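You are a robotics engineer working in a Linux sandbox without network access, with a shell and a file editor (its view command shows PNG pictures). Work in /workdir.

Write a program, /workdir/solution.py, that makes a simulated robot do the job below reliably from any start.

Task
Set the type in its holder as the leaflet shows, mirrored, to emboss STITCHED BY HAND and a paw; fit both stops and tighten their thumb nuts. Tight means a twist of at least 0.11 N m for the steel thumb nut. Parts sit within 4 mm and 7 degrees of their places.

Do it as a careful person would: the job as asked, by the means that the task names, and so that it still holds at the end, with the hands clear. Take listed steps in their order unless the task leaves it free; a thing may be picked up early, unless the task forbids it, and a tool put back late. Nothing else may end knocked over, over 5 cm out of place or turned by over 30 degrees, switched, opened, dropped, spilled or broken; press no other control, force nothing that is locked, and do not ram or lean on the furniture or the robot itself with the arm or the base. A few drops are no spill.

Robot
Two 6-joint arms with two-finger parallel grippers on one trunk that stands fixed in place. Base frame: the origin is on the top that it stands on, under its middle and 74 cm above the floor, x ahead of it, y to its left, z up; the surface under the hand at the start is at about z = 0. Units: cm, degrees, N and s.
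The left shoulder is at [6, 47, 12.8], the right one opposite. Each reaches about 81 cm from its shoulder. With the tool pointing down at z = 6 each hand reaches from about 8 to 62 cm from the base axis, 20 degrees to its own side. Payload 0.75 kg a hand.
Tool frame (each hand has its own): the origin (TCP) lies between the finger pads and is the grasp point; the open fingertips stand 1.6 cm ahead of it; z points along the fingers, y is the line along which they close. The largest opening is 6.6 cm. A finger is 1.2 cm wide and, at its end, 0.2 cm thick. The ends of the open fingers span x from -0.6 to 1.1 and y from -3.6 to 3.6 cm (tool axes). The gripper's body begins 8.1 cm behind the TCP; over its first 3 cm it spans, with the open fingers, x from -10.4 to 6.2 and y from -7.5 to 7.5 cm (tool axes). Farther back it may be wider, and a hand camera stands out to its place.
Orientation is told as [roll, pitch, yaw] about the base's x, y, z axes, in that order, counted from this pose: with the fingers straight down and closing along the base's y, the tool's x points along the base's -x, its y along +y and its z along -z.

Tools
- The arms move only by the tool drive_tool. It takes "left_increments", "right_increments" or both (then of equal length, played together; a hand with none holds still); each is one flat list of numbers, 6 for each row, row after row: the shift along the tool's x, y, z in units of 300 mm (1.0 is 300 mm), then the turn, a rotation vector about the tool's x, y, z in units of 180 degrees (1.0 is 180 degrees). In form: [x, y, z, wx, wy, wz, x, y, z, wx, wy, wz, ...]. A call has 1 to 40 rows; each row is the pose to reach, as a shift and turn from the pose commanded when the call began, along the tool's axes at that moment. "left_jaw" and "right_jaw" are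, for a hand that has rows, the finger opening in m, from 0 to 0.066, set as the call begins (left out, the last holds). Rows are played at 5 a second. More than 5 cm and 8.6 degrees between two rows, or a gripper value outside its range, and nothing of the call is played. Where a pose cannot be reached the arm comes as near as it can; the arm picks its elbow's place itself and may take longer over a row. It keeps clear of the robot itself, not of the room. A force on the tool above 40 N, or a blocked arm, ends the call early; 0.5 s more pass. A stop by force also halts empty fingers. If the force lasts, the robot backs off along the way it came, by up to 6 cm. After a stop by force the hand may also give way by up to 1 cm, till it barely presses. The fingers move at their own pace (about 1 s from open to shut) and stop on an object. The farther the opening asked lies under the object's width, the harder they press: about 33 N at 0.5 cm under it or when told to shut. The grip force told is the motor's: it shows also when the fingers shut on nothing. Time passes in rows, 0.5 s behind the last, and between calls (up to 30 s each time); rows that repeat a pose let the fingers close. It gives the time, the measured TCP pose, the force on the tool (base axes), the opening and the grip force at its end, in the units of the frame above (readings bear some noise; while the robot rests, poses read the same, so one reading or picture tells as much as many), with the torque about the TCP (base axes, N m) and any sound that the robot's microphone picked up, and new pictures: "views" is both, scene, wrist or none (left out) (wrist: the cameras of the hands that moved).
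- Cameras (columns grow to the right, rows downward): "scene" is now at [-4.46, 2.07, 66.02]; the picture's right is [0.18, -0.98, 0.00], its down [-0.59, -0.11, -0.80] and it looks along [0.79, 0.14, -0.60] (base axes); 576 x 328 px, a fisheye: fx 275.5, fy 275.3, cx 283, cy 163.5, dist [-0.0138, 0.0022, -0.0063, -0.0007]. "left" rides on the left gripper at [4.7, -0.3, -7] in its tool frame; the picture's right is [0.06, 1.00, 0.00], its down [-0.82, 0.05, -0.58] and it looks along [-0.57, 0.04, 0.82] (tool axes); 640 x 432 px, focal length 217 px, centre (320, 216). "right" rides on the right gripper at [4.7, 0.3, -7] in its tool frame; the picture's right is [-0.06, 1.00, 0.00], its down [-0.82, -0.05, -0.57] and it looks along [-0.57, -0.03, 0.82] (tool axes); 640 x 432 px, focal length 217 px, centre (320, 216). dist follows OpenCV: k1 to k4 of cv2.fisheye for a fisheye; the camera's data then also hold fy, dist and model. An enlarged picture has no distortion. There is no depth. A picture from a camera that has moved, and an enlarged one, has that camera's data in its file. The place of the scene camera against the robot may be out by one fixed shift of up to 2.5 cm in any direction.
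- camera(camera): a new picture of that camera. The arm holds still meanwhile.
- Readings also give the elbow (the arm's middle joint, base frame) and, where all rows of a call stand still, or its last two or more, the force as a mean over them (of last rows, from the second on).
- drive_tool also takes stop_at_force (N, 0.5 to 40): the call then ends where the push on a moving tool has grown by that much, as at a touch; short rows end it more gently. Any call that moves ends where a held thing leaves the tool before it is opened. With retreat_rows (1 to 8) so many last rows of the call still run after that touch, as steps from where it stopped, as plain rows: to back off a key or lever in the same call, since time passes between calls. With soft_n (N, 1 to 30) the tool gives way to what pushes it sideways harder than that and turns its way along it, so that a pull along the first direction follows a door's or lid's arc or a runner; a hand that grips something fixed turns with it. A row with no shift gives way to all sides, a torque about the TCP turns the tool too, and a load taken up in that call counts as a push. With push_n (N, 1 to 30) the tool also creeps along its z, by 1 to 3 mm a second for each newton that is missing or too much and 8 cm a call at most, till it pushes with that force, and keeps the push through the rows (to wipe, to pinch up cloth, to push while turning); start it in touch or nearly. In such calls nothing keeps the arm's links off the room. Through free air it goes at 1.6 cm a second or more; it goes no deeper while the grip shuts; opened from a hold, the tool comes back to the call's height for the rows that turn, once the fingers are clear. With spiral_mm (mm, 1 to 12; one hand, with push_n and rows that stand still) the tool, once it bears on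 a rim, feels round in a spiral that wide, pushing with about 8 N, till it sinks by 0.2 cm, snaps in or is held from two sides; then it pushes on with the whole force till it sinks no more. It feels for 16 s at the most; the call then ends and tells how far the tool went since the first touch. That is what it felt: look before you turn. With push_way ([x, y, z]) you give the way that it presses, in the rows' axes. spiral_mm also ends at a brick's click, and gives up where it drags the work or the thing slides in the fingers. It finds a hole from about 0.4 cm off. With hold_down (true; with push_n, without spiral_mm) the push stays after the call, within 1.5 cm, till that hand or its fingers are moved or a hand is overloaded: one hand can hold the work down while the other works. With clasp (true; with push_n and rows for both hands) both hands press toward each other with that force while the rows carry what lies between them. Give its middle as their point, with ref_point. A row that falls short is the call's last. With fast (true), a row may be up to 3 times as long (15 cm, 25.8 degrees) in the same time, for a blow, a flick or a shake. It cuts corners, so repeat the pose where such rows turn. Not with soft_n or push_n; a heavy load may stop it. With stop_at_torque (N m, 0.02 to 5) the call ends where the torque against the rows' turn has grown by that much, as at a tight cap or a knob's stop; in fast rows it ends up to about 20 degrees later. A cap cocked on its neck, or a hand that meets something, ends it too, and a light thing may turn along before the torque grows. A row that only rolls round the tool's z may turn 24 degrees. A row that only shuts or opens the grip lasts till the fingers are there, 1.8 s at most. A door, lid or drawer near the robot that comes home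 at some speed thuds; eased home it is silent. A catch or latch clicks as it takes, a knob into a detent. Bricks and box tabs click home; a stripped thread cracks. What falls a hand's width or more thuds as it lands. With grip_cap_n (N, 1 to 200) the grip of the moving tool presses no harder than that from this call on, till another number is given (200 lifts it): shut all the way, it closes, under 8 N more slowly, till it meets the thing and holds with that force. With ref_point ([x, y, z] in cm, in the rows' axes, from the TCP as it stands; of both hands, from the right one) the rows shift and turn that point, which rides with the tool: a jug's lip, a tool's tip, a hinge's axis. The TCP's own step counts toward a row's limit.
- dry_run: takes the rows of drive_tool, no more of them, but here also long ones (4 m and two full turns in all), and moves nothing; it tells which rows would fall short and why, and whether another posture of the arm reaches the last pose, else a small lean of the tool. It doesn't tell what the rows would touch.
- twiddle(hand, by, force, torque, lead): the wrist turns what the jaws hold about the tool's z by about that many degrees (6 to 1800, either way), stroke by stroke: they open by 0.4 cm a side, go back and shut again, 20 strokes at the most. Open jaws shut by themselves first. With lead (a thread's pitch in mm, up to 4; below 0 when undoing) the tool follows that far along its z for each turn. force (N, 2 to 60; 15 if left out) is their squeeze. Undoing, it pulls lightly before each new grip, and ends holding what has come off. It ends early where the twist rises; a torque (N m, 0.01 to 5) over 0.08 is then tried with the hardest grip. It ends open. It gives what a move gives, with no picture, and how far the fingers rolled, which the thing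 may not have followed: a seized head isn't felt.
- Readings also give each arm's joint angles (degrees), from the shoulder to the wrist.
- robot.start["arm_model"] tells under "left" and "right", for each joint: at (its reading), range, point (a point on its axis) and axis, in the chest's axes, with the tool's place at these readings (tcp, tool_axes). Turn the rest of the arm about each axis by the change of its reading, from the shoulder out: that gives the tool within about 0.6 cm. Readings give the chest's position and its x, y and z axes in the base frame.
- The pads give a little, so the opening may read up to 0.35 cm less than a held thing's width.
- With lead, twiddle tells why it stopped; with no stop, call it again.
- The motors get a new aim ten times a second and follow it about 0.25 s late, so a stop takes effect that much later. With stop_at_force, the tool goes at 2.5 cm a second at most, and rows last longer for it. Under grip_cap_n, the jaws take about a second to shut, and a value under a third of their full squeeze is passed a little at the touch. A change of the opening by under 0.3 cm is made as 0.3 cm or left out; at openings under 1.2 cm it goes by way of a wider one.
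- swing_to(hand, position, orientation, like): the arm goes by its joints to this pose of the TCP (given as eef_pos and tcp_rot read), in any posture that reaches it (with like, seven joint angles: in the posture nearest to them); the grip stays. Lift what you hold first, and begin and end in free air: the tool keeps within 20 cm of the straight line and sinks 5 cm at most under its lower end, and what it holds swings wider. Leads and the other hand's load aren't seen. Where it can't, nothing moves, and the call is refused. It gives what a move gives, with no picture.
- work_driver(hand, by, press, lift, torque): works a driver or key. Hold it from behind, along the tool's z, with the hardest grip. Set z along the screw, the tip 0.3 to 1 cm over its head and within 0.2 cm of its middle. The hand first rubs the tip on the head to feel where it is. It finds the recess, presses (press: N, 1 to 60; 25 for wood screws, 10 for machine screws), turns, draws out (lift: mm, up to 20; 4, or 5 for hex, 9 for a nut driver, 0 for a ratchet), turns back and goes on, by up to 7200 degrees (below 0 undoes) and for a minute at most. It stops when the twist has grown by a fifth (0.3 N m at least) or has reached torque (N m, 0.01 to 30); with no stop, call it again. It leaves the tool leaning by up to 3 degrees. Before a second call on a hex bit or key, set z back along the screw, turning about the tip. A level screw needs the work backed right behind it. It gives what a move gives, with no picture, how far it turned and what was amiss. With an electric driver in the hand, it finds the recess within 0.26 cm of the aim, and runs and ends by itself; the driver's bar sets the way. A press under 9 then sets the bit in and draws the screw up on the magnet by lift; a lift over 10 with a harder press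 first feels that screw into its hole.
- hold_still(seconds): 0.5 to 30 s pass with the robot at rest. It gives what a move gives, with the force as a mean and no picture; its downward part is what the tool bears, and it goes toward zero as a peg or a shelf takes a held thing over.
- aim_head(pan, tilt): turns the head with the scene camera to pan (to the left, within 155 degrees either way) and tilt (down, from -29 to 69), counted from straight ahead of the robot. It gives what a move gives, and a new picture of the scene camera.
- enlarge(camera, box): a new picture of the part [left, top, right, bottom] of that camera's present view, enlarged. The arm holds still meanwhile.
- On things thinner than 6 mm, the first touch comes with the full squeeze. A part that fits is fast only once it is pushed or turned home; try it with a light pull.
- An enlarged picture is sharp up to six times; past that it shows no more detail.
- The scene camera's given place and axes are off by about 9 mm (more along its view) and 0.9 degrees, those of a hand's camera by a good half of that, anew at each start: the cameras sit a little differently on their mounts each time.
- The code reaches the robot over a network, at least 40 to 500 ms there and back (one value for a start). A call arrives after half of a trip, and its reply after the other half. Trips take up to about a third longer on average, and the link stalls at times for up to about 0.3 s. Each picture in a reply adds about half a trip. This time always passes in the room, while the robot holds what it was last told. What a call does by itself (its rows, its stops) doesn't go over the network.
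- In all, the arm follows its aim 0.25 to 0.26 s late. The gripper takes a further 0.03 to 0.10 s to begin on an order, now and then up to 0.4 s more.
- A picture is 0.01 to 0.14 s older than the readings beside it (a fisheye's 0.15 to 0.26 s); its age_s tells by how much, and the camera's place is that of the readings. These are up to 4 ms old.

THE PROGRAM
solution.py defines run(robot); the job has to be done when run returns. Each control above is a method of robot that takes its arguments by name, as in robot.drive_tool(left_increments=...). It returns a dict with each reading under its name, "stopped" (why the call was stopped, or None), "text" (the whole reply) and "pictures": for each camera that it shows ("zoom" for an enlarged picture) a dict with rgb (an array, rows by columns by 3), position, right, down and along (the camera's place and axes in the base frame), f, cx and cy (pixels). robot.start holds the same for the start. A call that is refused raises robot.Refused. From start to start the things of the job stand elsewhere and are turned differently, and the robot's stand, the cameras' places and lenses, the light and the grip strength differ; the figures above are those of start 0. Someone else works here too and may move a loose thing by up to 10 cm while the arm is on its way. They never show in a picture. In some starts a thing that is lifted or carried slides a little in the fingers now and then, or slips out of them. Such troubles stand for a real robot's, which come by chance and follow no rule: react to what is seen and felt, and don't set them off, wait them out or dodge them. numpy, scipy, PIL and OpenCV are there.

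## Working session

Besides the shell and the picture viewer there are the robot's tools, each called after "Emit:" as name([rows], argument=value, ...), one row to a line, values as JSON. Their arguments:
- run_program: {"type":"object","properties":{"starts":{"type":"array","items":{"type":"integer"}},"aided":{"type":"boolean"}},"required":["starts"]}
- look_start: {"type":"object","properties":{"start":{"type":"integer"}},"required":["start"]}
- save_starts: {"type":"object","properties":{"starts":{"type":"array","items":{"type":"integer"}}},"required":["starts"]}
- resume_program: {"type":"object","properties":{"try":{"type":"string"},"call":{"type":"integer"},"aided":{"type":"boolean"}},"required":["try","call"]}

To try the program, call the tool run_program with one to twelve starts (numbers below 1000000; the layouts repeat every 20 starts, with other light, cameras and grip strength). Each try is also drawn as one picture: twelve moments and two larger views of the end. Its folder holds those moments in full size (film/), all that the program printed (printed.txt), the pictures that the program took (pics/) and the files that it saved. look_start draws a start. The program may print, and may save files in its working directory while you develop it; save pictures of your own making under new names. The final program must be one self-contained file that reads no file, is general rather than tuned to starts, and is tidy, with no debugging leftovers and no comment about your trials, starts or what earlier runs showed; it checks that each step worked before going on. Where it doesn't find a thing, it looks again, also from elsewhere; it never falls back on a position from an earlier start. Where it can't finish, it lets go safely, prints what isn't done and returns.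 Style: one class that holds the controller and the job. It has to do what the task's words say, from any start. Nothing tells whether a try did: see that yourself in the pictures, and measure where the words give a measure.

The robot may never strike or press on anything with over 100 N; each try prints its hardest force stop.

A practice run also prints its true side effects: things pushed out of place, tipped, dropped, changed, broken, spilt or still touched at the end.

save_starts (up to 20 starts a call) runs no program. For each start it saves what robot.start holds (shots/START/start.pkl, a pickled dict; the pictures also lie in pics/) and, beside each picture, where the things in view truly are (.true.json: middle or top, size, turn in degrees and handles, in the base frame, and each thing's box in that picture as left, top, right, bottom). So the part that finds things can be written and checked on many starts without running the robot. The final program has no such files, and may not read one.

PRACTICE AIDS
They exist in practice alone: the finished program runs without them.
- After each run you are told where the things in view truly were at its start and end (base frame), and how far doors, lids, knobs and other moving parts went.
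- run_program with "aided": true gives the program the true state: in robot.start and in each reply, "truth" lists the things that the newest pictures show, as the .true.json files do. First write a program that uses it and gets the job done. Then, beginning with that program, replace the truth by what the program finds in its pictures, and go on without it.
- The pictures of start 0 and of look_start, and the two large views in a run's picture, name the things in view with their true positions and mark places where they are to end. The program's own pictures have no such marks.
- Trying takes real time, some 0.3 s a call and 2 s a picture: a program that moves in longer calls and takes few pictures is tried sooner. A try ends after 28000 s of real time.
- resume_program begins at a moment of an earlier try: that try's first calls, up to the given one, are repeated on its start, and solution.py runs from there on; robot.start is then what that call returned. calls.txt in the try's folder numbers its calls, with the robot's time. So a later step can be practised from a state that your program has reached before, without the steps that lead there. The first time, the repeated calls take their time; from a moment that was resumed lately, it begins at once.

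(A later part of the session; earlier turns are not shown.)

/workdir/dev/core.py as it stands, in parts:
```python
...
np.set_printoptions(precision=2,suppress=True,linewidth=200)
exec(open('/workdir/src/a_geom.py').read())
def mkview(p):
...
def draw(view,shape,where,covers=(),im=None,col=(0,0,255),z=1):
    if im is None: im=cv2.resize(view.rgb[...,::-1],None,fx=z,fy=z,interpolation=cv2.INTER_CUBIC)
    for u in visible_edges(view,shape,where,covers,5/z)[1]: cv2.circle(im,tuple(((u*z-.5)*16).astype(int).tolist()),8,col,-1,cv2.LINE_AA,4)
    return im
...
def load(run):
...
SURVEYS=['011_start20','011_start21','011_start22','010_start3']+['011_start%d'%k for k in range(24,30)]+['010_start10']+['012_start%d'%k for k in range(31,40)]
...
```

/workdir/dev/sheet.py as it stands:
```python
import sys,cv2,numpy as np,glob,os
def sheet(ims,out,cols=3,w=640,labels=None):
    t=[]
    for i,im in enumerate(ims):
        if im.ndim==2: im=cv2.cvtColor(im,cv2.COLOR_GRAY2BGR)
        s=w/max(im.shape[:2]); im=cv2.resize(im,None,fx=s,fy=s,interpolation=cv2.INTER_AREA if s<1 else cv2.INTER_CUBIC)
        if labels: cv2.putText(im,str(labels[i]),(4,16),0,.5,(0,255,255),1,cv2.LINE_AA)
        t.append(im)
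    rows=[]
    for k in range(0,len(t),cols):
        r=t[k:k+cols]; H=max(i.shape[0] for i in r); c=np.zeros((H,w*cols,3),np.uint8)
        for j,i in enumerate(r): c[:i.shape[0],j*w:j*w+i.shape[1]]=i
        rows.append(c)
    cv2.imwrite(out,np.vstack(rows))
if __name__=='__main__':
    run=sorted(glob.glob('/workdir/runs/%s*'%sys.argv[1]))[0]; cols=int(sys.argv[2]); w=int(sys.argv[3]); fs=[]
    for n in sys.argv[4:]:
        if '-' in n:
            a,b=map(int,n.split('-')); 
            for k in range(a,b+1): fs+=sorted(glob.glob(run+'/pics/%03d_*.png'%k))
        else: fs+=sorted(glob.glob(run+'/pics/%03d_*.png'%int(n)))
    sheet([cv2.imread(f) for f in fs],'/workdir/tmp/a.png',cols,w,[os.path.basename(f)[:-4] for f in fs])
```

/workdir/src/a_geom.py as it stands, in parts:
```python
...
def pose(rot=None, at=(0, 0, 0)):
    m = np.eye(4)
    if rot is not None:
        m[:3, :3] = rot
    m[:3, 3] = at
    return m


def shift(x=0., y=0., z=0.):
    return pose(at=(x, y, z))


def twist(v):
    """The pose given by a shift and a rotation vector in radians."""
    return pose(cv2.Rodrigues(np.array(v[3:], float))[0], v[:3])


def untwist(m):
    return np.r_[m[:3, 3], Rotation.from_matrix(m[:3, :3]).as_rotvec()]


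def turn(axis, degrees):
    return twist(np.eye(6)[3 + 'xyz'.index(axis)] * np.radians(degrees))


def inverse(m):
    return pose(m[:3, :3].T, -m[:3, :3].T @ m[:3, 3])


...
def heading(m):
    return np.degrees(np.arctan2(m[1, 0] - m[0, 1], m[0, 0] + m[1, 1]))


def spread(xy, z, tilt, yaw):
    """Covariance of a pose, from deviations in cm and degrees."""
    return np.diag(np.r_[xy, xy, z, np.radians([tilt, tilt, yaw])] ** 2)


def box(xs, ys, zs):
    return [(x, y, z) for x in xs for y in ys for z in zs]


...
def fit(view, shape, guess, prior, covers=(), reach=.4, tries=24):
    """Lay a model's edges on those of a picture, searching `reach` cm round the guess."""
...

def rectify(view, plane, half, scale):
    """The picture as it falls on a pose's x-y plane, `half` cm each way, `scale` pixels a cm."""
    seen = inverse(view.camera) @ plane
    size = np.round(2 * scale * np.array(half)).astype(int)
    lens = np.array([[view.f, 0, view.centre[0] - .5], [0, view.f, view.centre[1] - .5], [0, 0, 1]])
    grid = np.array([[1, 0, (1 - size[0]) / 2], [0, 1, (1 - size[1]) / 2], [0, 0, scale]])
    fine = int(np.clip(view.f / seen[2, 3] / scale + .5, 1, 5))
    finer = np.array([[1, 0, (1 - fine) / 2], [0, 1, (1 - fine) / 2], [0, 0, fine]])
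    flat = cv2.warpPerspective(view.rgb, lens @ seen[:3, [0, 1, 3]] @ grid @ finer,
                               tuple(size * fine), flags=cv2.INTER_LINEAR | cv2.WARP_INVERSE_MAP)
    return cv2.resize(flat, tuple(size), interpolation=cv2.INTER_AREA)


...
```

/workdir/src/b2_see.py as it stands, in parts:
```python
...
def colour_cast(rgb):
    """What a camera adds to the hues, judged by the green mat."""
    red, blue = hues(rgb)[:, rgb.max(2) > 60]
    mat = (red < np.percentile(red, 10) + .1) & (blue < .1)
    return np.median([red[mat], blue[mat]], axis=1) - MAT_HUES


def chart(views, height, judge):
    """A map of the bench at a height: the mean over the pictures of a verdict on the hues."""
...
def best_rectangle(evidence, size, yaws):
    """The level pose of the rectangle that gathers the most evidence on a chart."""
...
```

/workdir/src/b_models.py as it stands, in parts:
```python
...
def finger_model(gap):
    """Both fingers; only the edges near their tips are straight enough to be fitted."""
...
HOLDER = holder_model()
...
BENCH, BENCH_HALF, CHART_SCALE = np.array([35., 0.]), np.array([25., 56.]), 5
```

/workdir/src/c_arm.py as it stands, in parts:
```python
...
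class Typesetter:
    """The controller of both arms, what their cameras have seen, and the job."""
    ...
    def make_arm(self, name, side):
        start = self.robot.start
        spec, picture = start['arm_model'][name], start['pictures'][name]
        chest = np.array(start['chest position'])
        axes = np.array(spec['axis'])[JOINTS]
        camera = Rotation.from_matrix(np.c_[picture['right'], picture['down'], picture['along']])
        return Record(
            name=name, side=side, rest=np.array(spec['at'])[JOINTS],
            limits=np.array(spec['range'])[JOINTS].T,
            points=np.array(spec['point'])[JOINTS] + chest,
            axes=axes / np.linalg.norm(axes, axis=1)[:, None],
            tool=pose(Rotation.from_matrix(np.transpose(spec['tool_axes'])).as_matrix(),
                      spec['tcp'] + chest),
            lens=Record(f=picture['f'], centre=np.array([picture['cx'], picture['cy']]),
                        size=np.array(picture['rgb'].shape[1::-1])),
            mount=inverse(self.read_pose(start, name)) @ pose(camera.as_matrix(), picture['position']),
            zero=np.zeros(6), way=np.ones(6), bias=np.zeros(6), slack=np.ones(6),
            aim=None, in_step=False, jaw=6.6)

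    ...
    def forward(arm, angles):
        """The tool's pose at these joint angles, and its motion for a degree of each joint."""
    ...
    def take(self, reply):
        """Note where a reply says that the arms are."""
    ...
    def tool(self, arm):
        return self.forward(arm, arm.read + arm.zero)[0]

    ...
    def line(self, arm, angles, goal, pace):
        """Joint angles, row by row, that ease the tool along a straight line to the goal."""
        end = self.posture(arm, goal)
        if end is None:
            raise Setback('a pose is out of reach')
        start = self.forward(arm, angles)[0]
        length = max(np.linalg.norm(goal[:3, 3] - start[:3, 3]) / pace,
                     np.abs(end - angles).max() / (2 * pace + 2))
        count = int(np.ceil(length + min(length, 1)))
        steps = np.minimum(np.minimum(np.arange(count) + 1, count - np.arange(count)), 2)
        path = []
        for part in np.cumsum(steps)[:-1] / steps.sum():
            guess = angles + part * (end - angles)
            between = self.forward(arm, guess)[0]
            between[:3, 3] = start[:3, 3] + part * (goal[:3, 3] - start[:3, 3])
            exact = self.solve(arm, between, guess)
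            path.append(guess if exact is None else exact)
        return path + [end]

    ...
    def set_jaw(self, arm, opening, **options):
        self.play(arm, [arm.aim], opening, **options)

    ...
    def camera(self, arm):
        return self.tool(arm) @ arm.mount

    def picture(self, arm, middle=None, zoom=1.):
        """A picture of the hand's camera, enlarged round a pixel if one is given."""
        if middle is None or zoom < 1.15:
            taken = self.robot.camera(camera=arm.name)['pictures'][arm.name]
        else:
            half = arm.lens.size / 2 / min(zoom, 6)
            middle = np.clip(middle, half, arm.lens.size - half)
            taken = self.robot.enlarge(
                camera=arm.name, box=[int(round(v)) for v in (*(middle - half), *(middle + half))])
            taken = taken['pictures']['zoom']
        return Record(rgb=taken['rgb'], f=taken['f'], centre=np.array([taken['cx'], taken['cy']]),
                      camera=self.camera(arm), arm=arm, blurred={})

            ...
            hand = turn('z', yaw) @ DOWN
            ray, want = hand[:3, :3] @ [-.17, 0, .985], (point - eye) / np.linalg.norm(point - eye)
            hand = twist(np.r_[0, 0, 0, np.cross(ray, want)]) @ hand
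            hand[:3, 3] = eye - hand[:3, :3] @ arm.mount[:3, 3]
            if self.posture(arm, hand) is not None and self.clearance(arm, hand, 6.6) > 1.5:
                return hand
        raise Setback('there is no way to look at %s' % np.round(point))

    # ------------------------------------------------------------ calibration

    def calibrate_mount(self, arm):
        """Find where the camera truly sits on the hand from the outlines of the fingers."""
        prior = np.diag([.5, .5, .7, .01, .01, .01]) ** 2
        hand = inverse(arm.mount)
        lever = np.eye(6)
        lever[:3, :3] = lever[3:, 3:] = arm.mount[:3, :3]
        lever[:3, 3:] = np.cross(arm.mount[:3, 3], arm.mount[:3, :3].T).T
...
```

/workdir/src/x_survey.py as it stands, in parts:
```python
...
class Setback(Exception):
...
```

View /workdir/tmp/a.png

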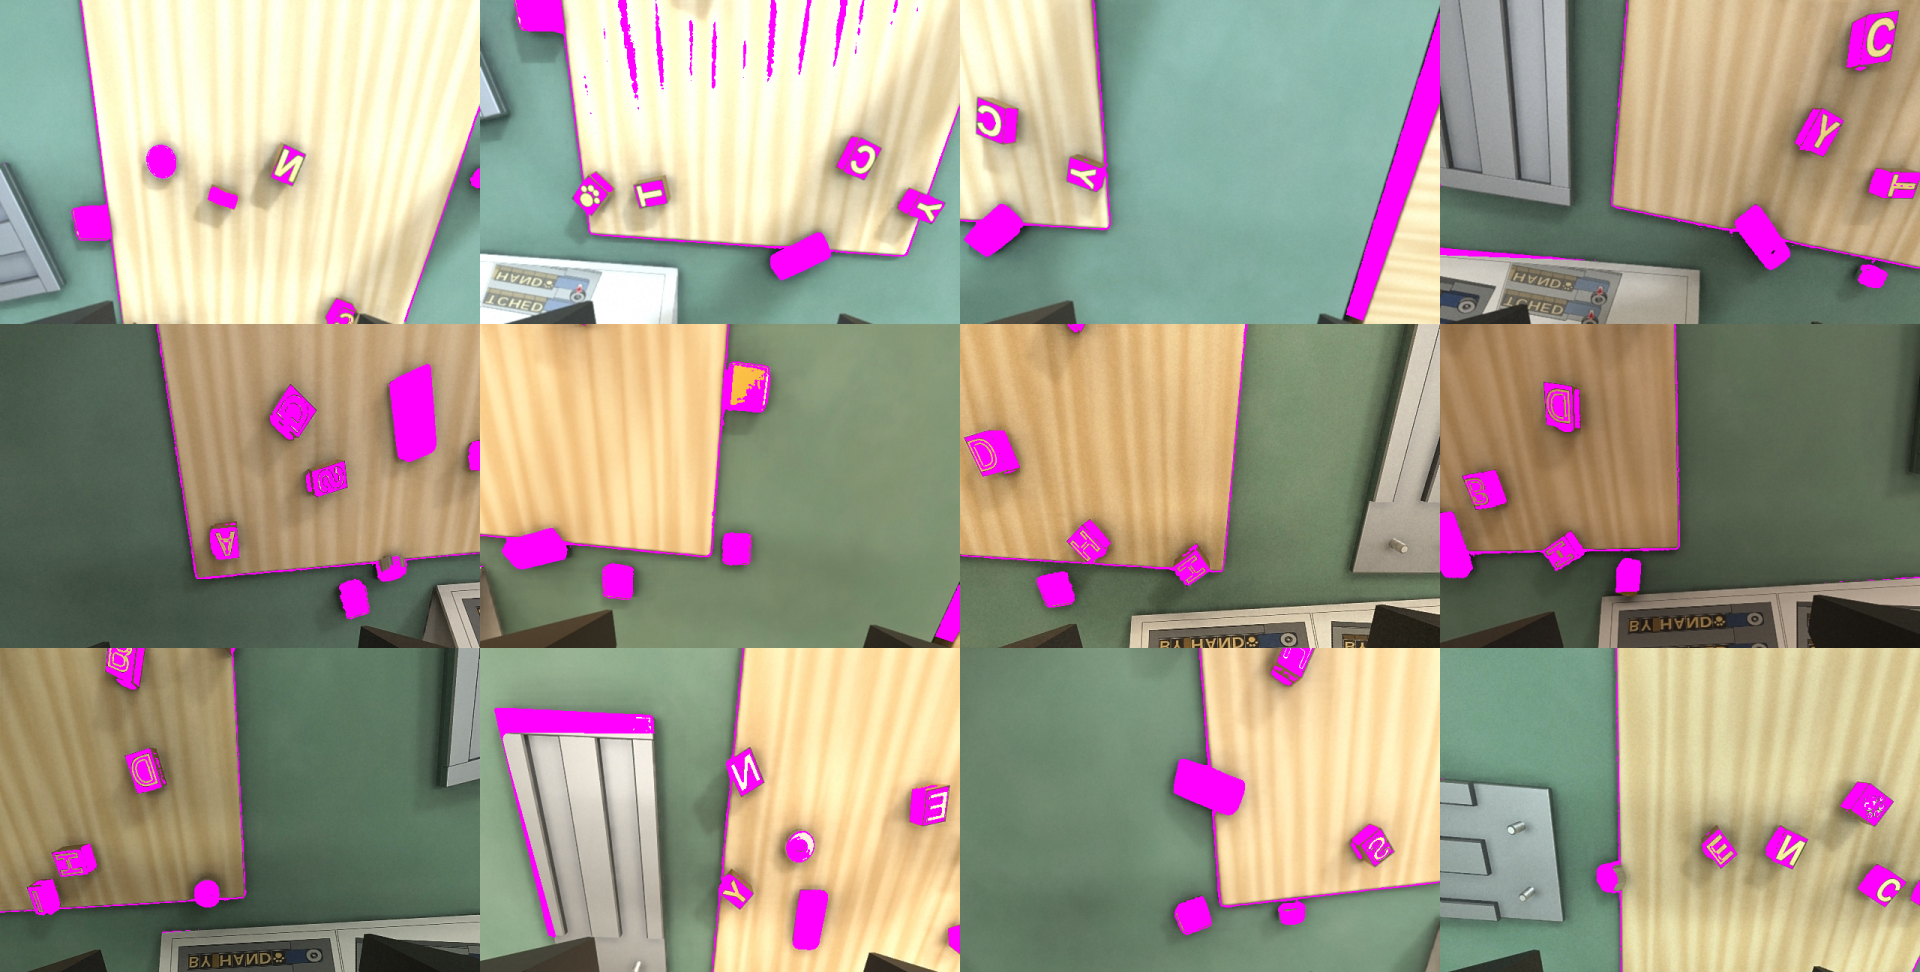

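```bash
cd /workdir/dev; cat > f6.py <<'E'
from core import *
exec(open('/workdir/src/c_arm.py').read())
for r in SURVEYS:
    D=load(r); t=D['truth'][0]; H=D['holder']
    res=[]
    for arm,read,seen,w in D['sightings']:
        c=Typesetter.forward(arm,read+arm.zero)[0]@arm.mount; e=untwist(inverse(H)@c@seen); res.append('%.1f/%.0f'%(np.linalg.norm(e[:3]),np.degrees(np.linalg.norm(e[3:]))))
    print(r[4:],(H[:2,3]-t['centre'][:2]),round((heading(H)-t['yaw']+180)%360-180,1),' '.join(res))
E
python f6.py
```

```text
start20 [ 0.21 -0.32] -0.9 0.1/1 0.1/1 0.1/1 0.1/0 0.3/3 0.0/0 0.0/0 0.1/0 0.1/0 0.1/0 0.1/0 0.1/2
start21 [ 0.51 -0.01] 0.3 0.1/0 0.0/0 0.1/0 0.1/0 0.0/1 0.4/2 1.3/8 0.1/1 0.7/3 0.1/1 0.1/0 0.1/0
start22 [-0.08 -0.  ] -0.6 0.2/1 0.1/0 0.1/0 0.0/0 0.1/0 0.1/0 0.1/1 0.0/0 0.1/0 0.0/0 0.0/0 0.0/1
start3 [-0.07 -0.07] 0.1 0.1/0 0.1/1 0.0/1 0.1/0 0.1/0 0.1/1 0.1/0 0.0/0 0.1/0 0.0/0 0.1/0 0.1/1
start24 [-0.09  0.22] -0.3 0.1/0 0.1/0 0.1/0 0.0/0 0.1/1 0.1/0 0.1/1 0.1/0 0.1/0 0.0/0 0.1/0 0.1/0
start25 [-0.44 -0.14] 0.4 0.1/1 0.1/0 0.0/0 0.1/0 0.1/1 0.1/0 0.2/1 0.1/1 0.0/0 0.1/1 0.6/4 0.0/1
start26 [0.32 0.02] 0.7 0.1/1 0.1/0 0.0/0 0.1/0 0.1/0 0.1/0 1.2/1 0.0/0 0.0/0 0.1/0 0.1/0 0.1/0
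start27 [ 0.55 -0.09] 0.3 0.1/0 0.1/1 0.0/1 0.1/0 0.1/0 0.0/0 0.0/1 0.1/1 0.1/0 0.1/0 0.1/0 0.1/1
start28 [-0.02  0.22] 0.5 0.1/1 0.1/0 0.0/0 0.1/0 0.1/1 0.1/1 0.4/4 0.1/0 0.1/0 0.1/0 0.1/0 0.0/0
start29 [0.2  0.25] 0.7 0.2/2 0.1/0 0.0/1 0.1/0 0.2/1 0.1/0 0.1/0 0.1/0 0.1/0 0.1/1 0.5/3 0.0/1
start10 [ 0.05 -0.34] 0.2 0.1/0 0.1/0 0.1/0 0.1/0 0.1/1 0.4/3 0.1/0 0.0/0 0.1/0 0.1/1 0.1/0 0.1/0
start31 [0.02 0.39] 0.1 0.1/1 0.1/0 0.0/1 0.0/0 0.1/1 0.0/0 0.1/2 0.2/1 0.1/1 0.3/1 0.5/2 0.2/1
start32 [0.37 0.01] -0.3 0.0/0 0.1/1 0.1/0 0.1/0 0.1/0 0.0/1 0.0/1 0.0/0 0.1/1 0.0/0 0.1/0 0.1/1
start33 [-0.5   0.24] 0.5 0.1/0 0.1/0 0.1/1 0.1/0 0.1/1 0.1/0 0.1/1 0.1/1 0.1/1 0.1/0 0.2/1 0.0/0
start34 [0.23 0.01] -0.7 0.0/0 0.1/0 0.1/0 0.1/0 0.0/0 0.1/0 0.3/1 0.7/1 0.4/1 0.4/1 0.4/0 0.3/1
start35 [ 0.93 -0.08] 0.5 0.5/3 1.1/1 0.1/0 0.1/0 0.2/0 0.4/2 0.1/0 0.0/1 0.1/0 0.1/1 0.1/0 0.1/0
start36 [-0.32 -0.  ] -0.1 0.5/4 0.2/2 0.1/0 0.1/0 0.1/1 0.3/3 0.1/1 0.0/1 0.1/0 0.1/1 0.1/0 0.1/1
start37 [ 0.43 -0.04] 0.5 0.3/3 0.1/0 0.0/0 0.0/0 0.1/0 0.0/1 0.1/1 0.1/0 0.1/0 0.0/0 0.3/1 0.0/0
start38 [0.72 0.1 ] 0.2 0.2/1 0.1/0 0.0/1 0.1/0 0.1/1 0.4/3 0.1/0 0.0/0 0.1/0 0.1/1 0.0/0 0.1/0
start39 [0.51 0.09] -0.6 0.1/0 0.1/0 0.0/0 0.1/0 0.1/1 0.1/1 0.1/1 0.1/0 0.1/1 0.0/0 0.1/0 0.0/0
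```

```bash
cd /workdir/dev; cat > f7.py <<'E'
from core import *
exec(open('/workdir/src/c_arm.py').read())
bad=[]
for r in SURVEYS:
    D=load(r); H=D['holder']
    for k,(arm,read,seen,w) in enumerate(D['sightings']):
        l=[l for l in D['log'] if l['arm']==arm.name and np.allclose(l['read'],read)][0]
        v=l['view']; tool=Typesetter.forward(arm,read+arm.zero)[0]; v.camera=tool@arm.mount
        e=untwist(inverse(H)@v.camera@seen); cov=[(finger_model(l['gap']),tool)]
        if np.degrees(np.linalg.norm(e[3:]))>2.5 or np.linalg.norm(e[:3])>.5:
            a=fit(v,HOLDER,v.camera@seen,spread(1,1,3,4),cov,.1,0); b=fit(v,HOLDER,H,spread(.3,.3,1,1),cov,.4,60); b=fit(v,HOLDER,b.pose,spread(1,1,3,4),cov,.1,0)
            e2=untwist(inverse(H)@b.pose)
            print(r[4:],k,'bad',e[:3],np.degrees(e[3:]),'%.2f %.1f'%(a.cover,a.support),'good',e2[:3],np.degrees(e2[3:]),'%.2f %.1f'%(b.cover,b.support))
            if len(bad)<6 and k%2==0: bad.append(draw(v,HOLDER,a.pose,cov))
sheet(bad,'/workdir/tmp/a.png',3,640)
E
python f7.py
```

```text
start20 4 bad [-0.12 -0.06 -0.29] [-2.36  1.1  -0.05] 0.70 106.4 good [-0.03  0.02 -0.07] [-0.33  0.28 -0.03] 0.70 106.4
start21 6 bad [-0.47 -0.44 -1.14] [-7.69  2.05 -0.92] 0.63 93.0 good [ 0.01  0.13 -0.01] [-0.62 -0.45  0.12] 0.59 83.8
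start21 8 bad [ 0.1  -0.46 -0.52] [-3.25  0.33 -0.4 ] 0.59 79.2 good [-0.06 -0.09  0.05] [-0.08  0.1  -0.18] 0.61 84.7
start25 10 bad [ 0.31  0.26 -0.49] [ 3.38 -1.31 -0.36] 0.64 91.9 good [ 0.26  0.24 -0.43] [ 2.28 -1.12 -0.32] 0.63 91.2
start26 6 bad [ 1.21 -0.06 -0.01] [ 0.04 -1.44 -0.23] 0.65 90.5 good [ 0.05 -0.07  0.03] [-0.35 -0.55 -0.1 ] 0.74 102.7
start28 6 bad [-0.01  0.07 -0.4 ] [ 3.55 -0.85 -0.12] 0.67 96.3 good [ 0.04 -0.15  0.16] [-1.09  0.6   0.53] 0.68 107.2
start29 10 bad [-0.18 -0.16 -0.4 ] [-3.39  0.65 -0.24] 0.66 103.5 good [0.08 0.08 0.18] [ 0.43  0.11 -0.33] 0.67 105.7
start10 5 bad [ 0.05  0.29 -0.29] [ 3.13 -0.03  0.29] 0.66 95.0 good [ 0.06  0.28 -0.29] [ 2.94 -0.25  0.2 ] 0.67 96.1
start31 10 bad [ 0.18  0.18 -0.43] [ 1.74 -1.32 -0.03] 0.71 102.5 good [ 0.18  0.18 -0.44] [ 1.72 -1.32 -0.04] 0.71 102.6
start34 7 bad [-0.26 -0.63  0.1 ] [-0.77 -0.48  0.13] 0.80 98.6 good [-0.26 -0.32  0.09] [-1.3  -0.98  0.41] 0.24 29.7
start35 0 bad [-0.21  0.12 -0.47] [3.47 0.42 0.17] 0.70 107.3 good [-0.25  0.18 -0.59] [4.94 0.72 0.27] 0.70 106.2
start35 1 bad [-1.06  0.15 -0.09] [1.09 0.09 0.07] 0.57 88.0 good [0.03 0.06 0.09] [-0.26  0.38  0.02] 0.60 87.8
start36 0 bad [-0.17  0.03 -0.47] [3.79 0.32 0.26] 0.69 116.7 good [-0.18  0.06 -0.53] [4.67 0.41 0.28] 0.69 117.2
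start36 5 bad [ 0.01  0.19 -0.29] [ 2.64 -0.4   0.  ] 0.68 96.8 good [ 0.02  0.19 -0.29] [ 2.68 -0.28  0.03] 0.68 96.8
start37 0 bad [-0.02 -0.1  -0.29] [-2.76  0.13 -0.09] 0.68 115.0 good [ 0.19 -0.11 -0.33] [-2.83  0.42 -0.16] 0.69 116.7
start38 5 bad [ 0.05  0.26 -0.33] [ 2.72 -0.02  0.17] 0.64 90.4 good [ 0.06  0.3  -0.4 ] [3.37 0.01 0.23] 0.64 91.1
```

View /workdir/tmp/a.png

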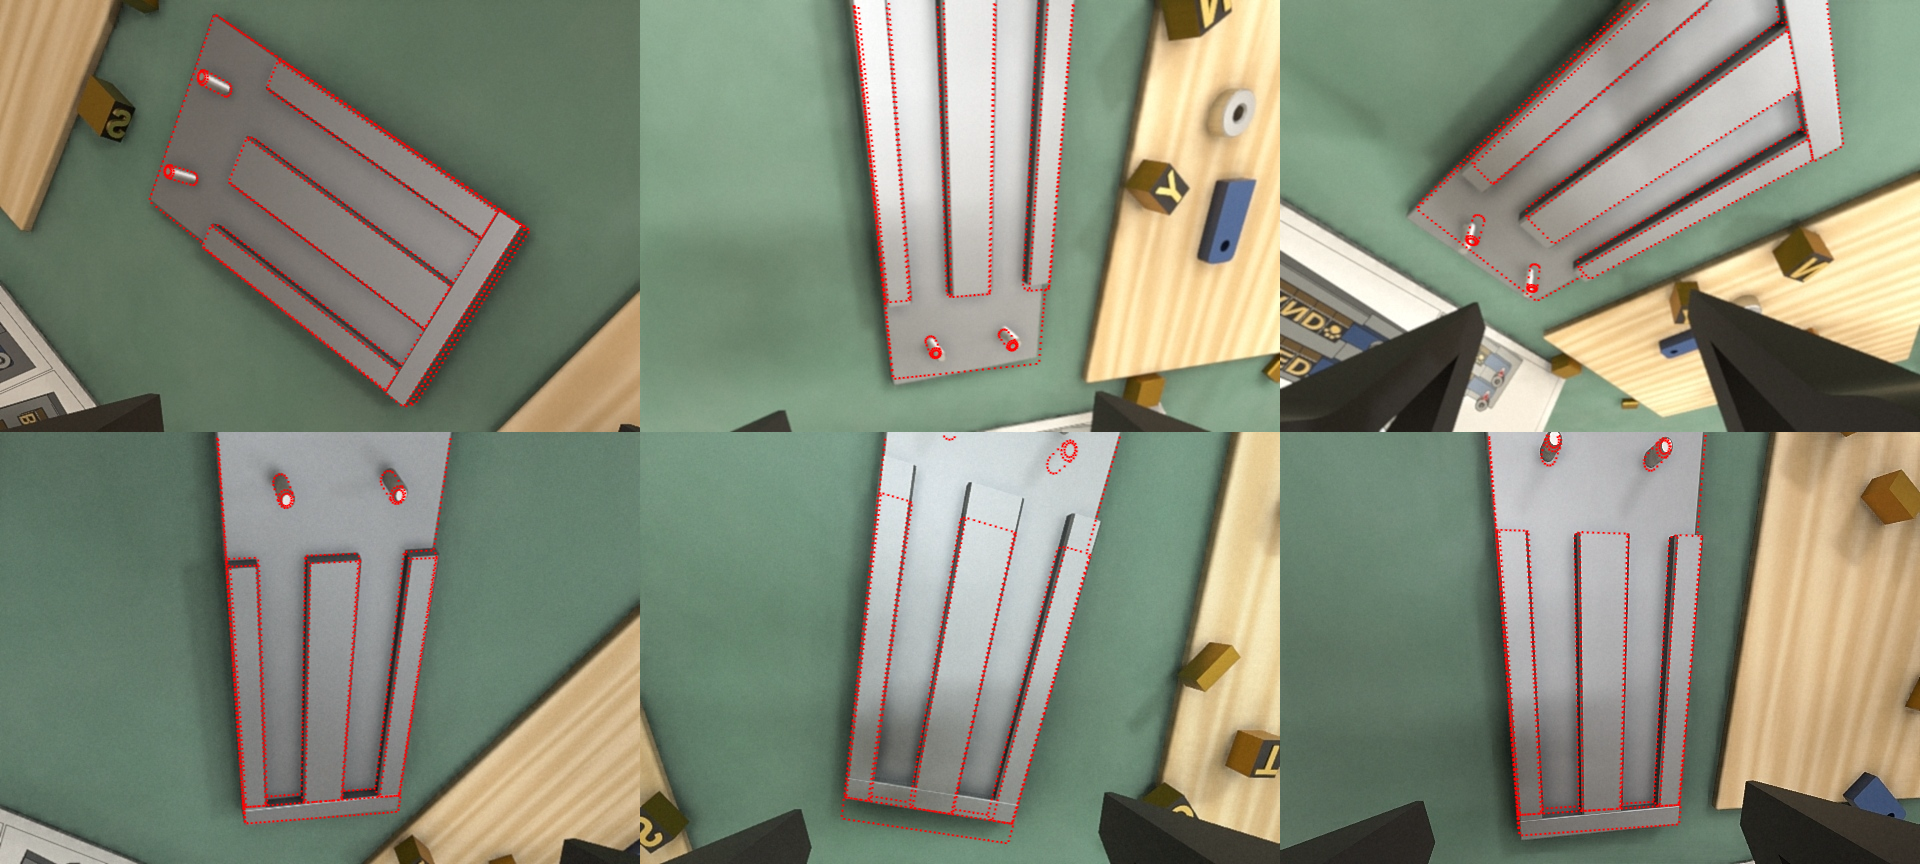

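```bash
cd /workdir/dev; cat > f8.py <<'E'
from core import *
exec(open('/workdir/src/c_arm.py').read())
def nominal(side):
    r=np.array([.06*side,1,0]);d=np.array([-.82,.05*side,-.575]);a=np.array([-.57,.035*side,.82])
    return pose(Rotation.from_matrix(np.c_[r,d,a]).as_matrix(),(4.7,-.3*side,-7))
ims=[]
for r in SURVEYS:
    D=load(r); out=[]
    for arm in D['arms']:
        L=[l for l in D['log'] if l['arm']==arm.name][:5]; cs=[]
        for l in L:
            v=l['view']; v.camera=np.eye(4); v.rgb=np.minimum(v.rgb,110)
            f=fit(v,finger_model(l['gap']),inverse(arm.mount),spread(.001,.001,.01,.01),reach=.05,tries=0); cs.append(f.cover)
        e=untwist(inverse(nominal(arm.side))@arm.mount)
        out.append('%s %s %s z%s'%(np.round(cs,1),e[:3].round(1),np.degrees(e[3:]).round(1),np.round(arm.zero).astype(int)))
    print(r[9:],*out)
E
python f8.py | sed 's/  */ /g'
```

```text
20 [0.9 0.9 0.8 0.9 0.9] [-0.6 0.2 0. ] [-0.2 0.2 -0.4] z[ 0 0 0 2 -1 1] [0.9 0.9 0.8 0.9 0.9] [-0.2 -0.1 0.6] [ 0.1 -0.5 -0.1] z[-1 0 0 1 2 2]
21 [0.9 0.9 1. 0.9 1. ] [-0.3 0.2 0.4] [0.6 0.1 0.1] z[-2 0 0 3 0 1] [0.9 0.9 0.9 0.9 0.9] [ 0.4 -0.6 -0.9] [-0.2 -0.3 0.3] z[ 0 0 0 1 -2 -3]
22 [0.9 0.9 0.9 0.8 0.9] [ 0.2 -0.2 -1. ] [ 0. -0. 0.2] z[ 1 1 0 -3 0 -2] [0.9 0.9 1. 0.8 1. ] [-0. 0.7 -0.2] [ 0.3 -0.4 0.2] z[-1 0 0 1 1 0]
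3 [0.8 0.9 0.9 0.8 0.9] [ 0. 0. -0.6] [0. 0.5 0.3] z[-1 -1 0 2 0 1] [0.9 0.9 0.9 0.9 0.9] [-0. 0.1 0.9] [-0.1 -0.4 0.1] z[ 0 0 0 -1 1 1]
24 [0.9 0.9 0.9 0.8 1. ] [-0. -0.8 0.8] [-0.4 0.2 0.2] z[ 1 0 0 -3 0 -2] [0.9 0.9 1. 0.8 1. ] [-0.1 -0.2 -0. ] [0. 0.2 0.6] z[-1 0 0 2 0 2]
25 [0.9 0.9 1. 0.9 0.9] [ 0.2 -0. 0.2] [-0.4 -0.1 0.7] z[0 0 0 0 1 2] [0.9 0.9 0.9 0.9 0.9] [-0.2 -0.1 0.2] [-0.2 -0.5 -0.5] z[ 1 1 0 -4 1 3]
26 [0.9 0.9 0.9 0.8 0.9] [-0.1 0.1 -0.4] [ 0.1 0.2 -0.2] z[-1 0 0 2 0 -4] [0.9 0.9 1. 0.9 1. ] [ 0. -0.2 -0.9] [ 0. -0.1 0. ] z[ 0 0 0 -1 -1 -3]
27 [0.9 0.9 0.9 0.9 0.9] [-0. 0.1 -0. ] [-0.4 0.1 -0.4] z[ 0 0 0 -1 -2 -4] [1. 0.8 1. 0.9 1. ] [-0.4 0.3 1. ] [ 0.2 0.3 -0.3] z[-1 0 0 3 -1 3]
28 [0.9 0.9 0.9 0.8 0.9] [ 0.2 -0.3 0.7] [-0.1 0.4 -0.3] z[-2 0 0 2 1 -1] [1. 0.9 1. 0.9 1. ] [ 0.2 0.1 -0.4] [ 0.6 -0.4 0.2] z[-1 0 0 3 0 1]
29 [0.9 0.9 0.9 0.9 0.9] [ 0.3 0.5 -1.2] [ 0.7 0.1 -0.2] z[ 1 0 0 -4 0 2] [0.9 0.9 0.9 1. 0.9] [0.1 0.7 0.3] [-0. -0.5 0.3] z[ 1 0 0 -1 -2 -2]
10 [0.9 0.9 1. 0.9 0.9] [ 0.2 0.1 -1. ] [-0.5 -0.3 -0.1] z[ 0 0 0 1 -1 -4] [0.9 0.9 1. 0.9 1. ] [ 0.1 -0.4 -0.7] [ 0.1 -0.4 0.5] z[ 1 0 0 -3 0 -4]
31 [0.9 0.9 1. 0.9 0.9] [-0. 0.4 -0. ] [-0.3 0. 0.3] z[-2 0 1 2 2 3] [0.4 0.2 0.4 0.2 0.3] [0.2 0.1 0. ] [-1. 0.1 -0.2] z[ 2 -1 1 -2 -3 1]
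32 [0.9 0.9 0.9 0.9 1. ] [ 0.1 -0.2 0.3] [ 0.1 0.2 -0.1] z[ 0 0 0 1 -1 0] [1. 0.9 1. 0.9 1. ] [-0.1 -0.3 -0.5] [-0.6 0.2 -0.1] z[-2 0 0 4 0 -2]
33 [0.9 1. 0.9 0.9 0.9] [-0.5 -0. -1.1] [-0.1 0.2 -0.2] z[-1 0 0 0 3 1] [1. 0.9 0.9 0.9 1. ] [ 0.3 -0.3 0.4] [-0.4 -0.1 0.3] z[ 1 0 0 -1 0 2]
34 [0.9 0.9 1. 0.9 1. ] [ 0.1 0.3 -0.7] [0.1 0.7 0.4] z[ 0 0 0 0 0 -2] [0.5 0.4 0.3 0.1 0.2] [0.3 0.2 0.4] [ 0.5 -0.4 0.2] z[ 0 0 -1 2 0 1]
35 [0.9 0.9 0.9 0.8 1. ] [-0.5 0.2 -0.1] [ 0.3 0.4 -0.2] z[-2 0 0 5 -1 -3] [0.9 0.9 0.9 0.8 1. ] [ 0.1 0.1 -0.3] [ 0.3 -0.6 -0.4] z[-1 0 0 1 -2 2]
36 [0.9 0.9 0.9 0.9 0.9] [-0.2 0. 0.2] [ 0.3 0.6 -0.5] z[-1 0 0 2 1 -1] [0.9 0.9 1. 0.9 1. ] [ 0.2 -0.2 -0.3] [-0.3 -0. -0.1] z[ 0 0 0 0 2 -1]
37 [0.9 0.9 0.9 0.9 1. ] [ 0.3 0.2 -0.9] [-0.1 0.7 0.3] z[ 0 0 0 0 -1 -6] [1. 0.9 0.9 0.9 1. ] [0. 0.5 0.3] [ 0.2 0.2 -0.1] z[-2 0 0 4 0 -3]
38 [0.9 0.9 0.9 0.9 0.9] [-0.5 0.3 -0.2] [-0.3 -0. 0. ] z[-1 0 0 0 -1 0] [1. 0.9 1. 0.9 1. ] [-0.5 0.1 1. ] [-0.1 -0.5 0.2] z[ 0 0 0 0 -3 -3]
39 [0.9 0.8 0.9 0.9 0.9] [-0.3 -0.5 -0.2] [ 0.4 -0.2 -0.1] z[-1 0 0 2 -1 3] [0.9 0.8 1. 0.9 1. ] [ 0.2 0.3 -0.1] [-0.1 -0. 0.1] z[-1 0 0 2 -1 2]
```

```bash
cd /workdir; python - <<'E'
s=open('/workdir/src/a_geom.py').read()
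s=s.replace('''def rectify(view''','''def search(view, shape, guesses, prior, covers=(), reach=.4, tries=24):
    """The best of the fits from several guesses."""
    return max((fit(view, shape, guess, prior, covers, reach, tries) for guess in guesses),
               key=lambda found: found.support)


def rectify(view''')
open('/workdir/src/a_geom.py','w').write(s)
E
cd dev; cat > f9.py <<'E'
from core import *
import time
exec(open('/workdir/src/c_arm.py').read())
def nominal(side):
    r=np.array([.06*side,1,0]);d=np.array([-.82,.05*side,-.575]);a=np.array([-.57,.035*side,.82])
    return pose(Rotation.from_matrix(np.c_[r,d,a]).as_matrix(),(4.7,-.3*side,-7))
rng=np.random.default_rng(1); res=[]
t0=time.time()
for r in SURVEYS:
    D=load(r)
    for arm in D['arms']:
      L=[l for l in D['log'] if l['arm']==arm.name][:5]
      for l in L: l['view'].camera=np.eye(4); l['view'].rgb=np.minimum(l['view'].rgb,110)
      outs=[]
      for trial in range(3):
        mount=nominal(arm.side)@twist(np.r_[rng.normal(size=3)*.25*(trial>0),0,0,0])
        prior = np.diag([.5, .5, .7, .01, .01, .01]) ** 2
        lever = np.eye(6); lever[:3, :3] = lever[3:, 3:] = mount[:3, :3]; lever[:3, 3:] = np.cross(mount[:3, 3], mount[:3, :3].T).T
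        prior = lever @ prior @ lever.T
        guesses=[shift(*p)@inverse(mount) for p in box((-.6,0,.6),(-.4,.4),(-1.2,0,1.2))]
        for l,reach in zip(L,(.6,.3,.2,.2,.1)):
            f=search(l['view'],finger_model(l['gap']),guesses,prior,reach=reach,tries=40)
            guesses,prior=[f.pose],1.5*f.cov
        outs.append(f)
      d=max(np.linalg.norm(o.pose[:3,3]-outs[0].pose[:3,3]) for o in outs)
      res.append((min(o.cover for o in outs),d,np.linalg.norm(outs[0].pose[:3,3]-inverse(arm.mount)[:3,3])))
print(np.array(res).T.round(2),time.time()-t0)
E
python f9.py
```

```text
[[0.25 0.91 0.31 0.47 0.19 0.14 0.03 0.93 0.96 0.97 0.24 0.94 0.26 0.32 0.27 0.18 0.93 0.29 0.18 0.29 0.11 0.26 0.2  0.35 0.95 0.33 0.21 0.96 0.14 0.32 0.26 0.31 0.28 0.33 0.03 0.26 0.29 0.96 0.94
  0.18]
 [0.   0.   1.26 1.93 0.   1.06 1.03 0.   0.   0.   1.22 0.   1.03 2.03 1.   1.17 0.   1.09 0.   0.   0.01 1.04 1.05 0.91 0.   1.99 0.   0.   0.   1.01 0.01 0.   0.   0.83 0.09 0.72 0.   0.   0.
  0.84]
 [1.03 0.   1.26 0.   2.05 1.23 1.97 0.   0.   0.   1.22 0.   1.17 2.03 1.18 0.   0.   2.08 2.07 1.18 2.09 1.06 2.08 1.41 0.   0.   2.08 0.   2.09 0.88 1.06 1.23 1.13 2.03 2.08 1.3  2.08 0.   0.
  1.38]] 17.355437994003296
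```

```bash
cd /workdir; sed -i 's/key=lambda found: found.support)/key=lambda found: found.cover)/' src/a_geom.py; cd dev; python - <<'E'
s=open('f9.py').read()
a=s.index("        guesses=[shift"); b=s.index("        outs.append")
s=s[:a]+'''        opts=[]
        for p in box((-.5,0,.5),(-.4,.4),(-1,0,1)):
            hand,pr,tot=shift(*p)@inverse(mount),prior,0
            for l,reach in zip(L,(.6,.3,.2,.2,.1)):
                f=fit(l['view'],finger_model(l['gap']),hand,pr,reach=reach,tries=40)
                hand,pr,tot=f.pose,1.5*f.cov,tot+f.cover
            opts.append((tot,f))
        f=max(opts,key=lambda o:o[0])[1]; good.append(sum(o[0]>4 for o in opts))
'''+s[b:]
s=s.replace("res=[]","res=[]; good=[]")+"print(np.bincount(good))\n"
open('f9.py','w').write(s)
E
python f9.py
```

```text
[[0.91 0.9  0.96 0.91 0.92 0.97 0.86 0.93 0.96 0.97 0.93 0.94 0.94 0.97 0.94 0.97 0.93 0.98 0.89 0.94 0.95 0.95 0.91 0.96 0.95 0.97 0.92 0.96 0.95 0.96 0.26 0.96 0.93 0.96 0.96 0.97 0.93 0.96 0.94
  0.98]
 [0.   0.   0.   0.   0.   0.   0.   0.   0.   0.   0.   0.   0.   0.   0.   0.   0.   0.   0.   0.   0.   0.   0.   0.   0.   0.   0.   0.   0.   0.   1.06 0.   0.   0.   0.   0.   0.   0.   0.
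  0.  ]
 [0.   0.   0.   0.   0.   0.   0.   0.   0.   0.   0.   0.   0.   0.   0.   0.   0.   0.   0.   0.   0.   0.   0.   0.86 0.   0.   0.   0.   0.   0.57 0.   0.   0.   0.   0.   0.   0.   0.   0.
  0.  ]] 99.42425465583801
[ 1  2 12 13 18 16 29 20  7  2]
```

```bash
cd /workdir; python - <<'E'
s=open('/workdir/src/c_arm.py').read()
s=s[:s.index("    # ------------------------------------------------------------ calibration")].rstrip()+'\n'
s=s.replace("raise Setback(","raise RuntimeError(")
s=s.replace("aim=None, in_step=False, jaw=6.6)","cast=np.zeros(2), aim=None, in_step=False, jaw=6.6, load=None)")
s=s.replace("""                      camera=self.camera(arm), arm=arm, blurred={})""","""                      camera=self.camera(arm), cast=arm.cast, blurred={})""")
open('/workdir/src/c_arm.py','w').write(s)
E
cat > src/d_calibrate.py <<'E'

    # ------------------------------------------------------------ calibration

    def calibrate_mount(self, arm):
        """Find where the camera truly sits on the hand from the outlines of the fingers."""
        lever = np.eye(6)
        lever[:3, :3] = lever[3:, 3:] = arm.mount[:3, :3]
        lever[:3, 3:] = np.cross(arm.mount[:3, 3], arm.mount[:3, :3].T).T
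        looseness = lever @ np.diag([.5, .5, .7, .01, .01, .01]) ** 2 @ lever.T
        looks = []
        for jaw, zoom, reach in ((6.6, 1, .8), (6.6, 2, .3), (4.2, 3, .2), (2.2, 3, .2), (3.2, 2, .1)):
            if jaw != arm.jaw:
                self.set_jaw(arm, jaw)
                self.take(self.robot.hold_still(seconds=.5))
            view = self.picture(arm, arm.lens.centre, zoom)
            if zoom == 1:
                arm.cast = colour_cast(view.rgb[:len(view.rgb) // 2])
            view.camera, view.rgb = np.eye(4), np.minimum(view.rgb, 110)
            looks.append((view, finger_model(arm.gap), reach))
        for offset in [np.zeros(3), *np.random.default_rng(0).normal(0, (.4, .4, .7), (40, 3))]:
            hand, prior, covers = shift(*offset) @ inverse(arm.mount), looseness, []
            for view, fingers, reach in looks:
                found = fit(view, fingers, hand, prior, reach=reach, tries=60)
                hand, prior, covers = found.pose, 1.5 * found.cov, covers + [found.cover]
            if np.mean(covers) > .75:
                arm.mount = inverse(hand)
                return
        raise RuntimeError('the %s camera does not make out its fingers' % arm.name)

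    def spot_holder(self, arm):
        """Find the holder anywhere in front of the robot, and which way round it lies."""
        evidence = chart([self.picture(arm)], 1.2, lambda red, blue: np.sign(blue + .1))
        evidence[:, int((47 - BENCH[0] + BENCH_HALF[0]) * CHART_SCALE):] = 0
        guess = best_rectangle(evidence, (19, 9.4), range(0, 180, 5))
        found = search(self.close_up(arm, guess[:3, 3], 24), HOLDER,
                       [guess @ turn('z', yaw) @ shift(x) for yaw in (0, 180) for x in (-1.2, 0, 1.2)],
                       spread(1., 1., 3, 4), self.covers(arm), 1.5, 150)
        if found.cover < .4:
            raise RuntimeError('the holder is not to be seen')
        self.holder = level(found.pose)

    def sight(self, sighting, doubt):
        """Measure the holder in a kept picture, starting from the present calibration."""
        arm, view = sighting.arm, sighting.view
        hand = self.forward(arm, sighting.read + arm.zero)[0]
        view.camera = hand @ arm.mount
        found = search(view, HOLDER, [self.holder @ shift(doubt * x) for x in (-1.2, 0, 1.2)],
                       doubt ** 2 * spread(1., 1., 3, 4), [(finger_model(6.6), hand)], 1.5 * doubt, 100)
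        sighting.seen = inverse(view.camera) @ found.pose
        error = 4 * found.cov + spread(.06, .06, .12, .12)
        sighting.weight = np.linalg.cholesky(np.linalg.inv(error)).T * (found.cover > .4)

    def adjust_zeros(self):
        """Find the joints' zero errors that best explain all sightings of the holder."""
        def misses(x):
            zeros, holder = {'left': x[:6], 'right': x[6:12]}, shift(*x[12:14]) @ turn('z', x[14])
            out = [x[:12] / np.tile([1.2, .6, .6, 2.5, 1.5, 2.5], 2)]
            for s in self.sightings:
                camera = self.forward(s.arm, s.read + zeros[s.arm.name])[0] @ s.arm.mount
                out.append(s.weight @ untwist(inverse(camera @ s.seen) @ holder))
            return np.concatenate(out)

        x = np.r_[self.arms[0].zero, self.arms[1].zero, self.holder[:2, 3], heading(self.holder)]
        result = least_squares(misses, x, loss='soft_l1', f_scale=2, max_nfev=15)
        self.arms[0].zero, self.arms[1].zero = result.x[:6], result.x[6:12]
        self.holder = shift(*result.x[12:14]) @ turn('z', result.x[14])

    def calibrate_joints(self, arm):
        """Look at the holder from all round to learn by how much the joints' readings are off."""
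        views = ((26, 0, 0), (18, -60, 0), (18, 60, 0), (17, 0, 14), (30, 40, 18), (17, -40, 9))
        sightings = []
        for (height, yaw, back), doubt in zip(views, (1, 1, .7, .4, .4, .4)):
            self.move(arm, self.overlook(arm, self.holder[:3, 3] + [0, 0, 1], height, yaw, back))
            sightings.append(Record(arm=arm, read=arm.read, view=self.close_up(arm, self.holder[:3, 3], 21)))
            self.sight(sightings[-1], doubt)
            self.sightings.append(sightings[-1])
            self.adjust_zeros()
        for doubt in (.4, .25):
            for sighting in sightings:
                self.sight(sighting, doubt)
            self.adjust_zeros()
E
python - <<'E'
s=open('/workdir/src/a_geom.py').read()
s=s.replace('''def spread(''','''def level(m, height=0.):
    """The pose that stands upright at this height, with the same place and heading."""
    return shift(*m[:2, 3], height) @ turn('z', heading(m))


def lean(m):
    return np.degrees(np.arccos(np.clip(m[2, 2], -1, 1)))


def spread(''')
open('/workdir/src/a_geom.py','w').write(s)
E
cd dev; cat > f10.py <<'E'
from core import *
import time
exec(open('/workdir/src/c_arm.py').read()+open('/workdir/src/d_calibrate.py').read())
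class Off(Typesetter):
    def __init__(s,D):
        s.arms=D['arms']; s.sightings=[]
        for a in s.arms: a.zero=np.zeros(6); a.gap=6.6
    def move(s,arm,*a,**k): s.cur=s.q.pop(0); arm.read=s.cur['read']
    def overlook(s,*a): pass
    def close_up(s,arm,*a): return s.cur['view']
t0=time.time()
for r in SURVEYS:
    if r[-2:] in('31','34'): continue
    D=load(r); o=Off(D); t=D['truth'][0]
    for arm in o.arms:
        L=[l for l in D['log'] if l['arm']==arm.name]; o.q=L[7:13]
        if arm.side==1:
            a,read,seen,w=D['sightings'][0]; o.holder=level(o.forward(arm,read)[0]@arm.mount@seen)
        o.calibrate_joints(arm)
    H=o.holder; res=[]
    for s in o.sightings:
        c=o.forward(s.arm,s.read+s.arm.zero)[0]@s.arm.mount; e=untwist(inverse(H)@c@s.seen); res.append('%.1f/%.0f'%(np.linalg.norm(e[:3]),np.degrees(np.linalg.norm(e[3:]))))
    print(r[9:],(H[:2,3]-t['centre'][:2]).round(1),round((heading(H)-t['yaw']+180)%360-180,1),' '.join(res))
print(time.time()-t0)
E
python f10.py
```

```text
20 [ 0.2 -0.3] -0.9 0.1/0 0.1/1 0.1/0 0.1/0 0.3/2 0.0/0 0.0/0 0.0/0 0.1/0 0.1/0 0.1/0 0.1/1
21 [0.6 0.1] 0.2 0.1/0 0.0/0 0.1/0 0.1/0 0.0/1 0.3/1 0.1/1 0.0/0 0.1/0 0.1/1 0.1/0 0.1/0
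22 [-0.1  0. ] -0.6 0.1/1 0.1/0 0.1/0 0.0/0 0.1/0 0.1/0 0.1/1 0.0/0 0.1/0 0.0/0 0.0/0 0.0/1
3 [-0.  -0.1] 0.1 0.1/0 0.1/0 0.0/1 0.1/0 0.1/0 0.1/0 0.1/0 0.1/0 0.1/0 0.0/0 0.1/0 0.0/1
24 [-0.1  0.2] -0.4 0.1/0 0.1/0 0.1/0 0.0/0 0.1/0 0.1/0 0.1/0 0.1/0 0.1/0 0.0/0 0.1/0 0.1/0
25 [-0.5 -0.2] 0.3 0.1/1 0.1/0 0.0/0 0.1/1 0.1/1 0.1/0 0.2/1 0.1/0 0.1/0 0.1/1 0.2/1 0.1/1
26 [0.3 0. ] 0.7 0.1/1 0.1/0 0.0/0 0.1/0 0.1/0 0.1/0 0.1/0 0.0/0 0.1/0 0.1/0 0.1/0 0.1/0
27 [ 0.6 -0.1] 0.2 0.1/0 0.1/0 0.0/0 0.1/0 0.0/0 0.0/0 0.1/1 0.1/0 0.1/0 0.1/0 0.1/0 0.1/1
28 [0.  0.2] 0.6 0.1/1 0.1/0 0.0/0 0.1/0 0.1/1 0.1/1 0.1/1 0.0/0 0.1/0 0.1/0 0.1/0 0.0/0
29 [0.1 0.2] 0.6 0.1/1 0.1/0 0.0/0 0.1/0 0.1/1 0.1/0 0.0/0 0.0/0 0.1/0 0.1/1 0.1/0 0.0/1
10 [ 0.  -0.3] 0.1 0.1/0 0.1/0 0.1/0 0.1/0 0.1/1 0.3/1 0.1/0 0.0/0 0.1/0 0.1/1 0.1/0 0.1/0
32 [0.4 0. ] -0.3 0.0/0 0.1/0 0.1/0 0.1/0 0.1/0 0.0/0 0.0/1 0.0/0 0.1/1 0.0/0 0.1/0 0.1/0
33 [-0.5  0.2] 0.5 0.1/0 0.1/0 0.1/0 0.1/0 0.1/0 0.1/0 0.1/0 0.1/1 0.1/0 0.1/0 0.2/1 0.0/0
35 [ 0.9 -0.1] 0.3 0.1/1 0.2/1 0.1/0 0.0/0 0.1/0 0.3/1 0.1/0 0.0/0 0.1/0 0.0/1 0.1/0 0.1/0
36 [-0.3 -0. ] -0.1 0.5/3 0.1/1 0.1/0 0.1/0 0.1/1 0.3/2 0.2/0 0.0/1 0.1/0 0.1/0 0.0/0 0.0/1
37 [ 0.4 -0. ] 0.5 0.3/2 0.1/0 0.0/0 0.0/0 0.1/0 0.0/0 0.0/1 0.1/0 0.1/0 0.0/0 0.3/1 0.0/0
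38 [0.7 0.1] 0.1 0.3/2 0.1/0 0.0/0 0.1/0 0.0/1 0.3/1 0.1/0 0.0/0 0.1/0 0.1/1 0.0/0 0.1/0
39 [0.5 0.1] -0.6 0.1/0 0.1/0 0.0/0 0.1/0 0.1/1 0.1/0 0.1/1 0.1/0 0.1/0 0.0/0 0.1/0 0.0/0
158.9486575126648
```

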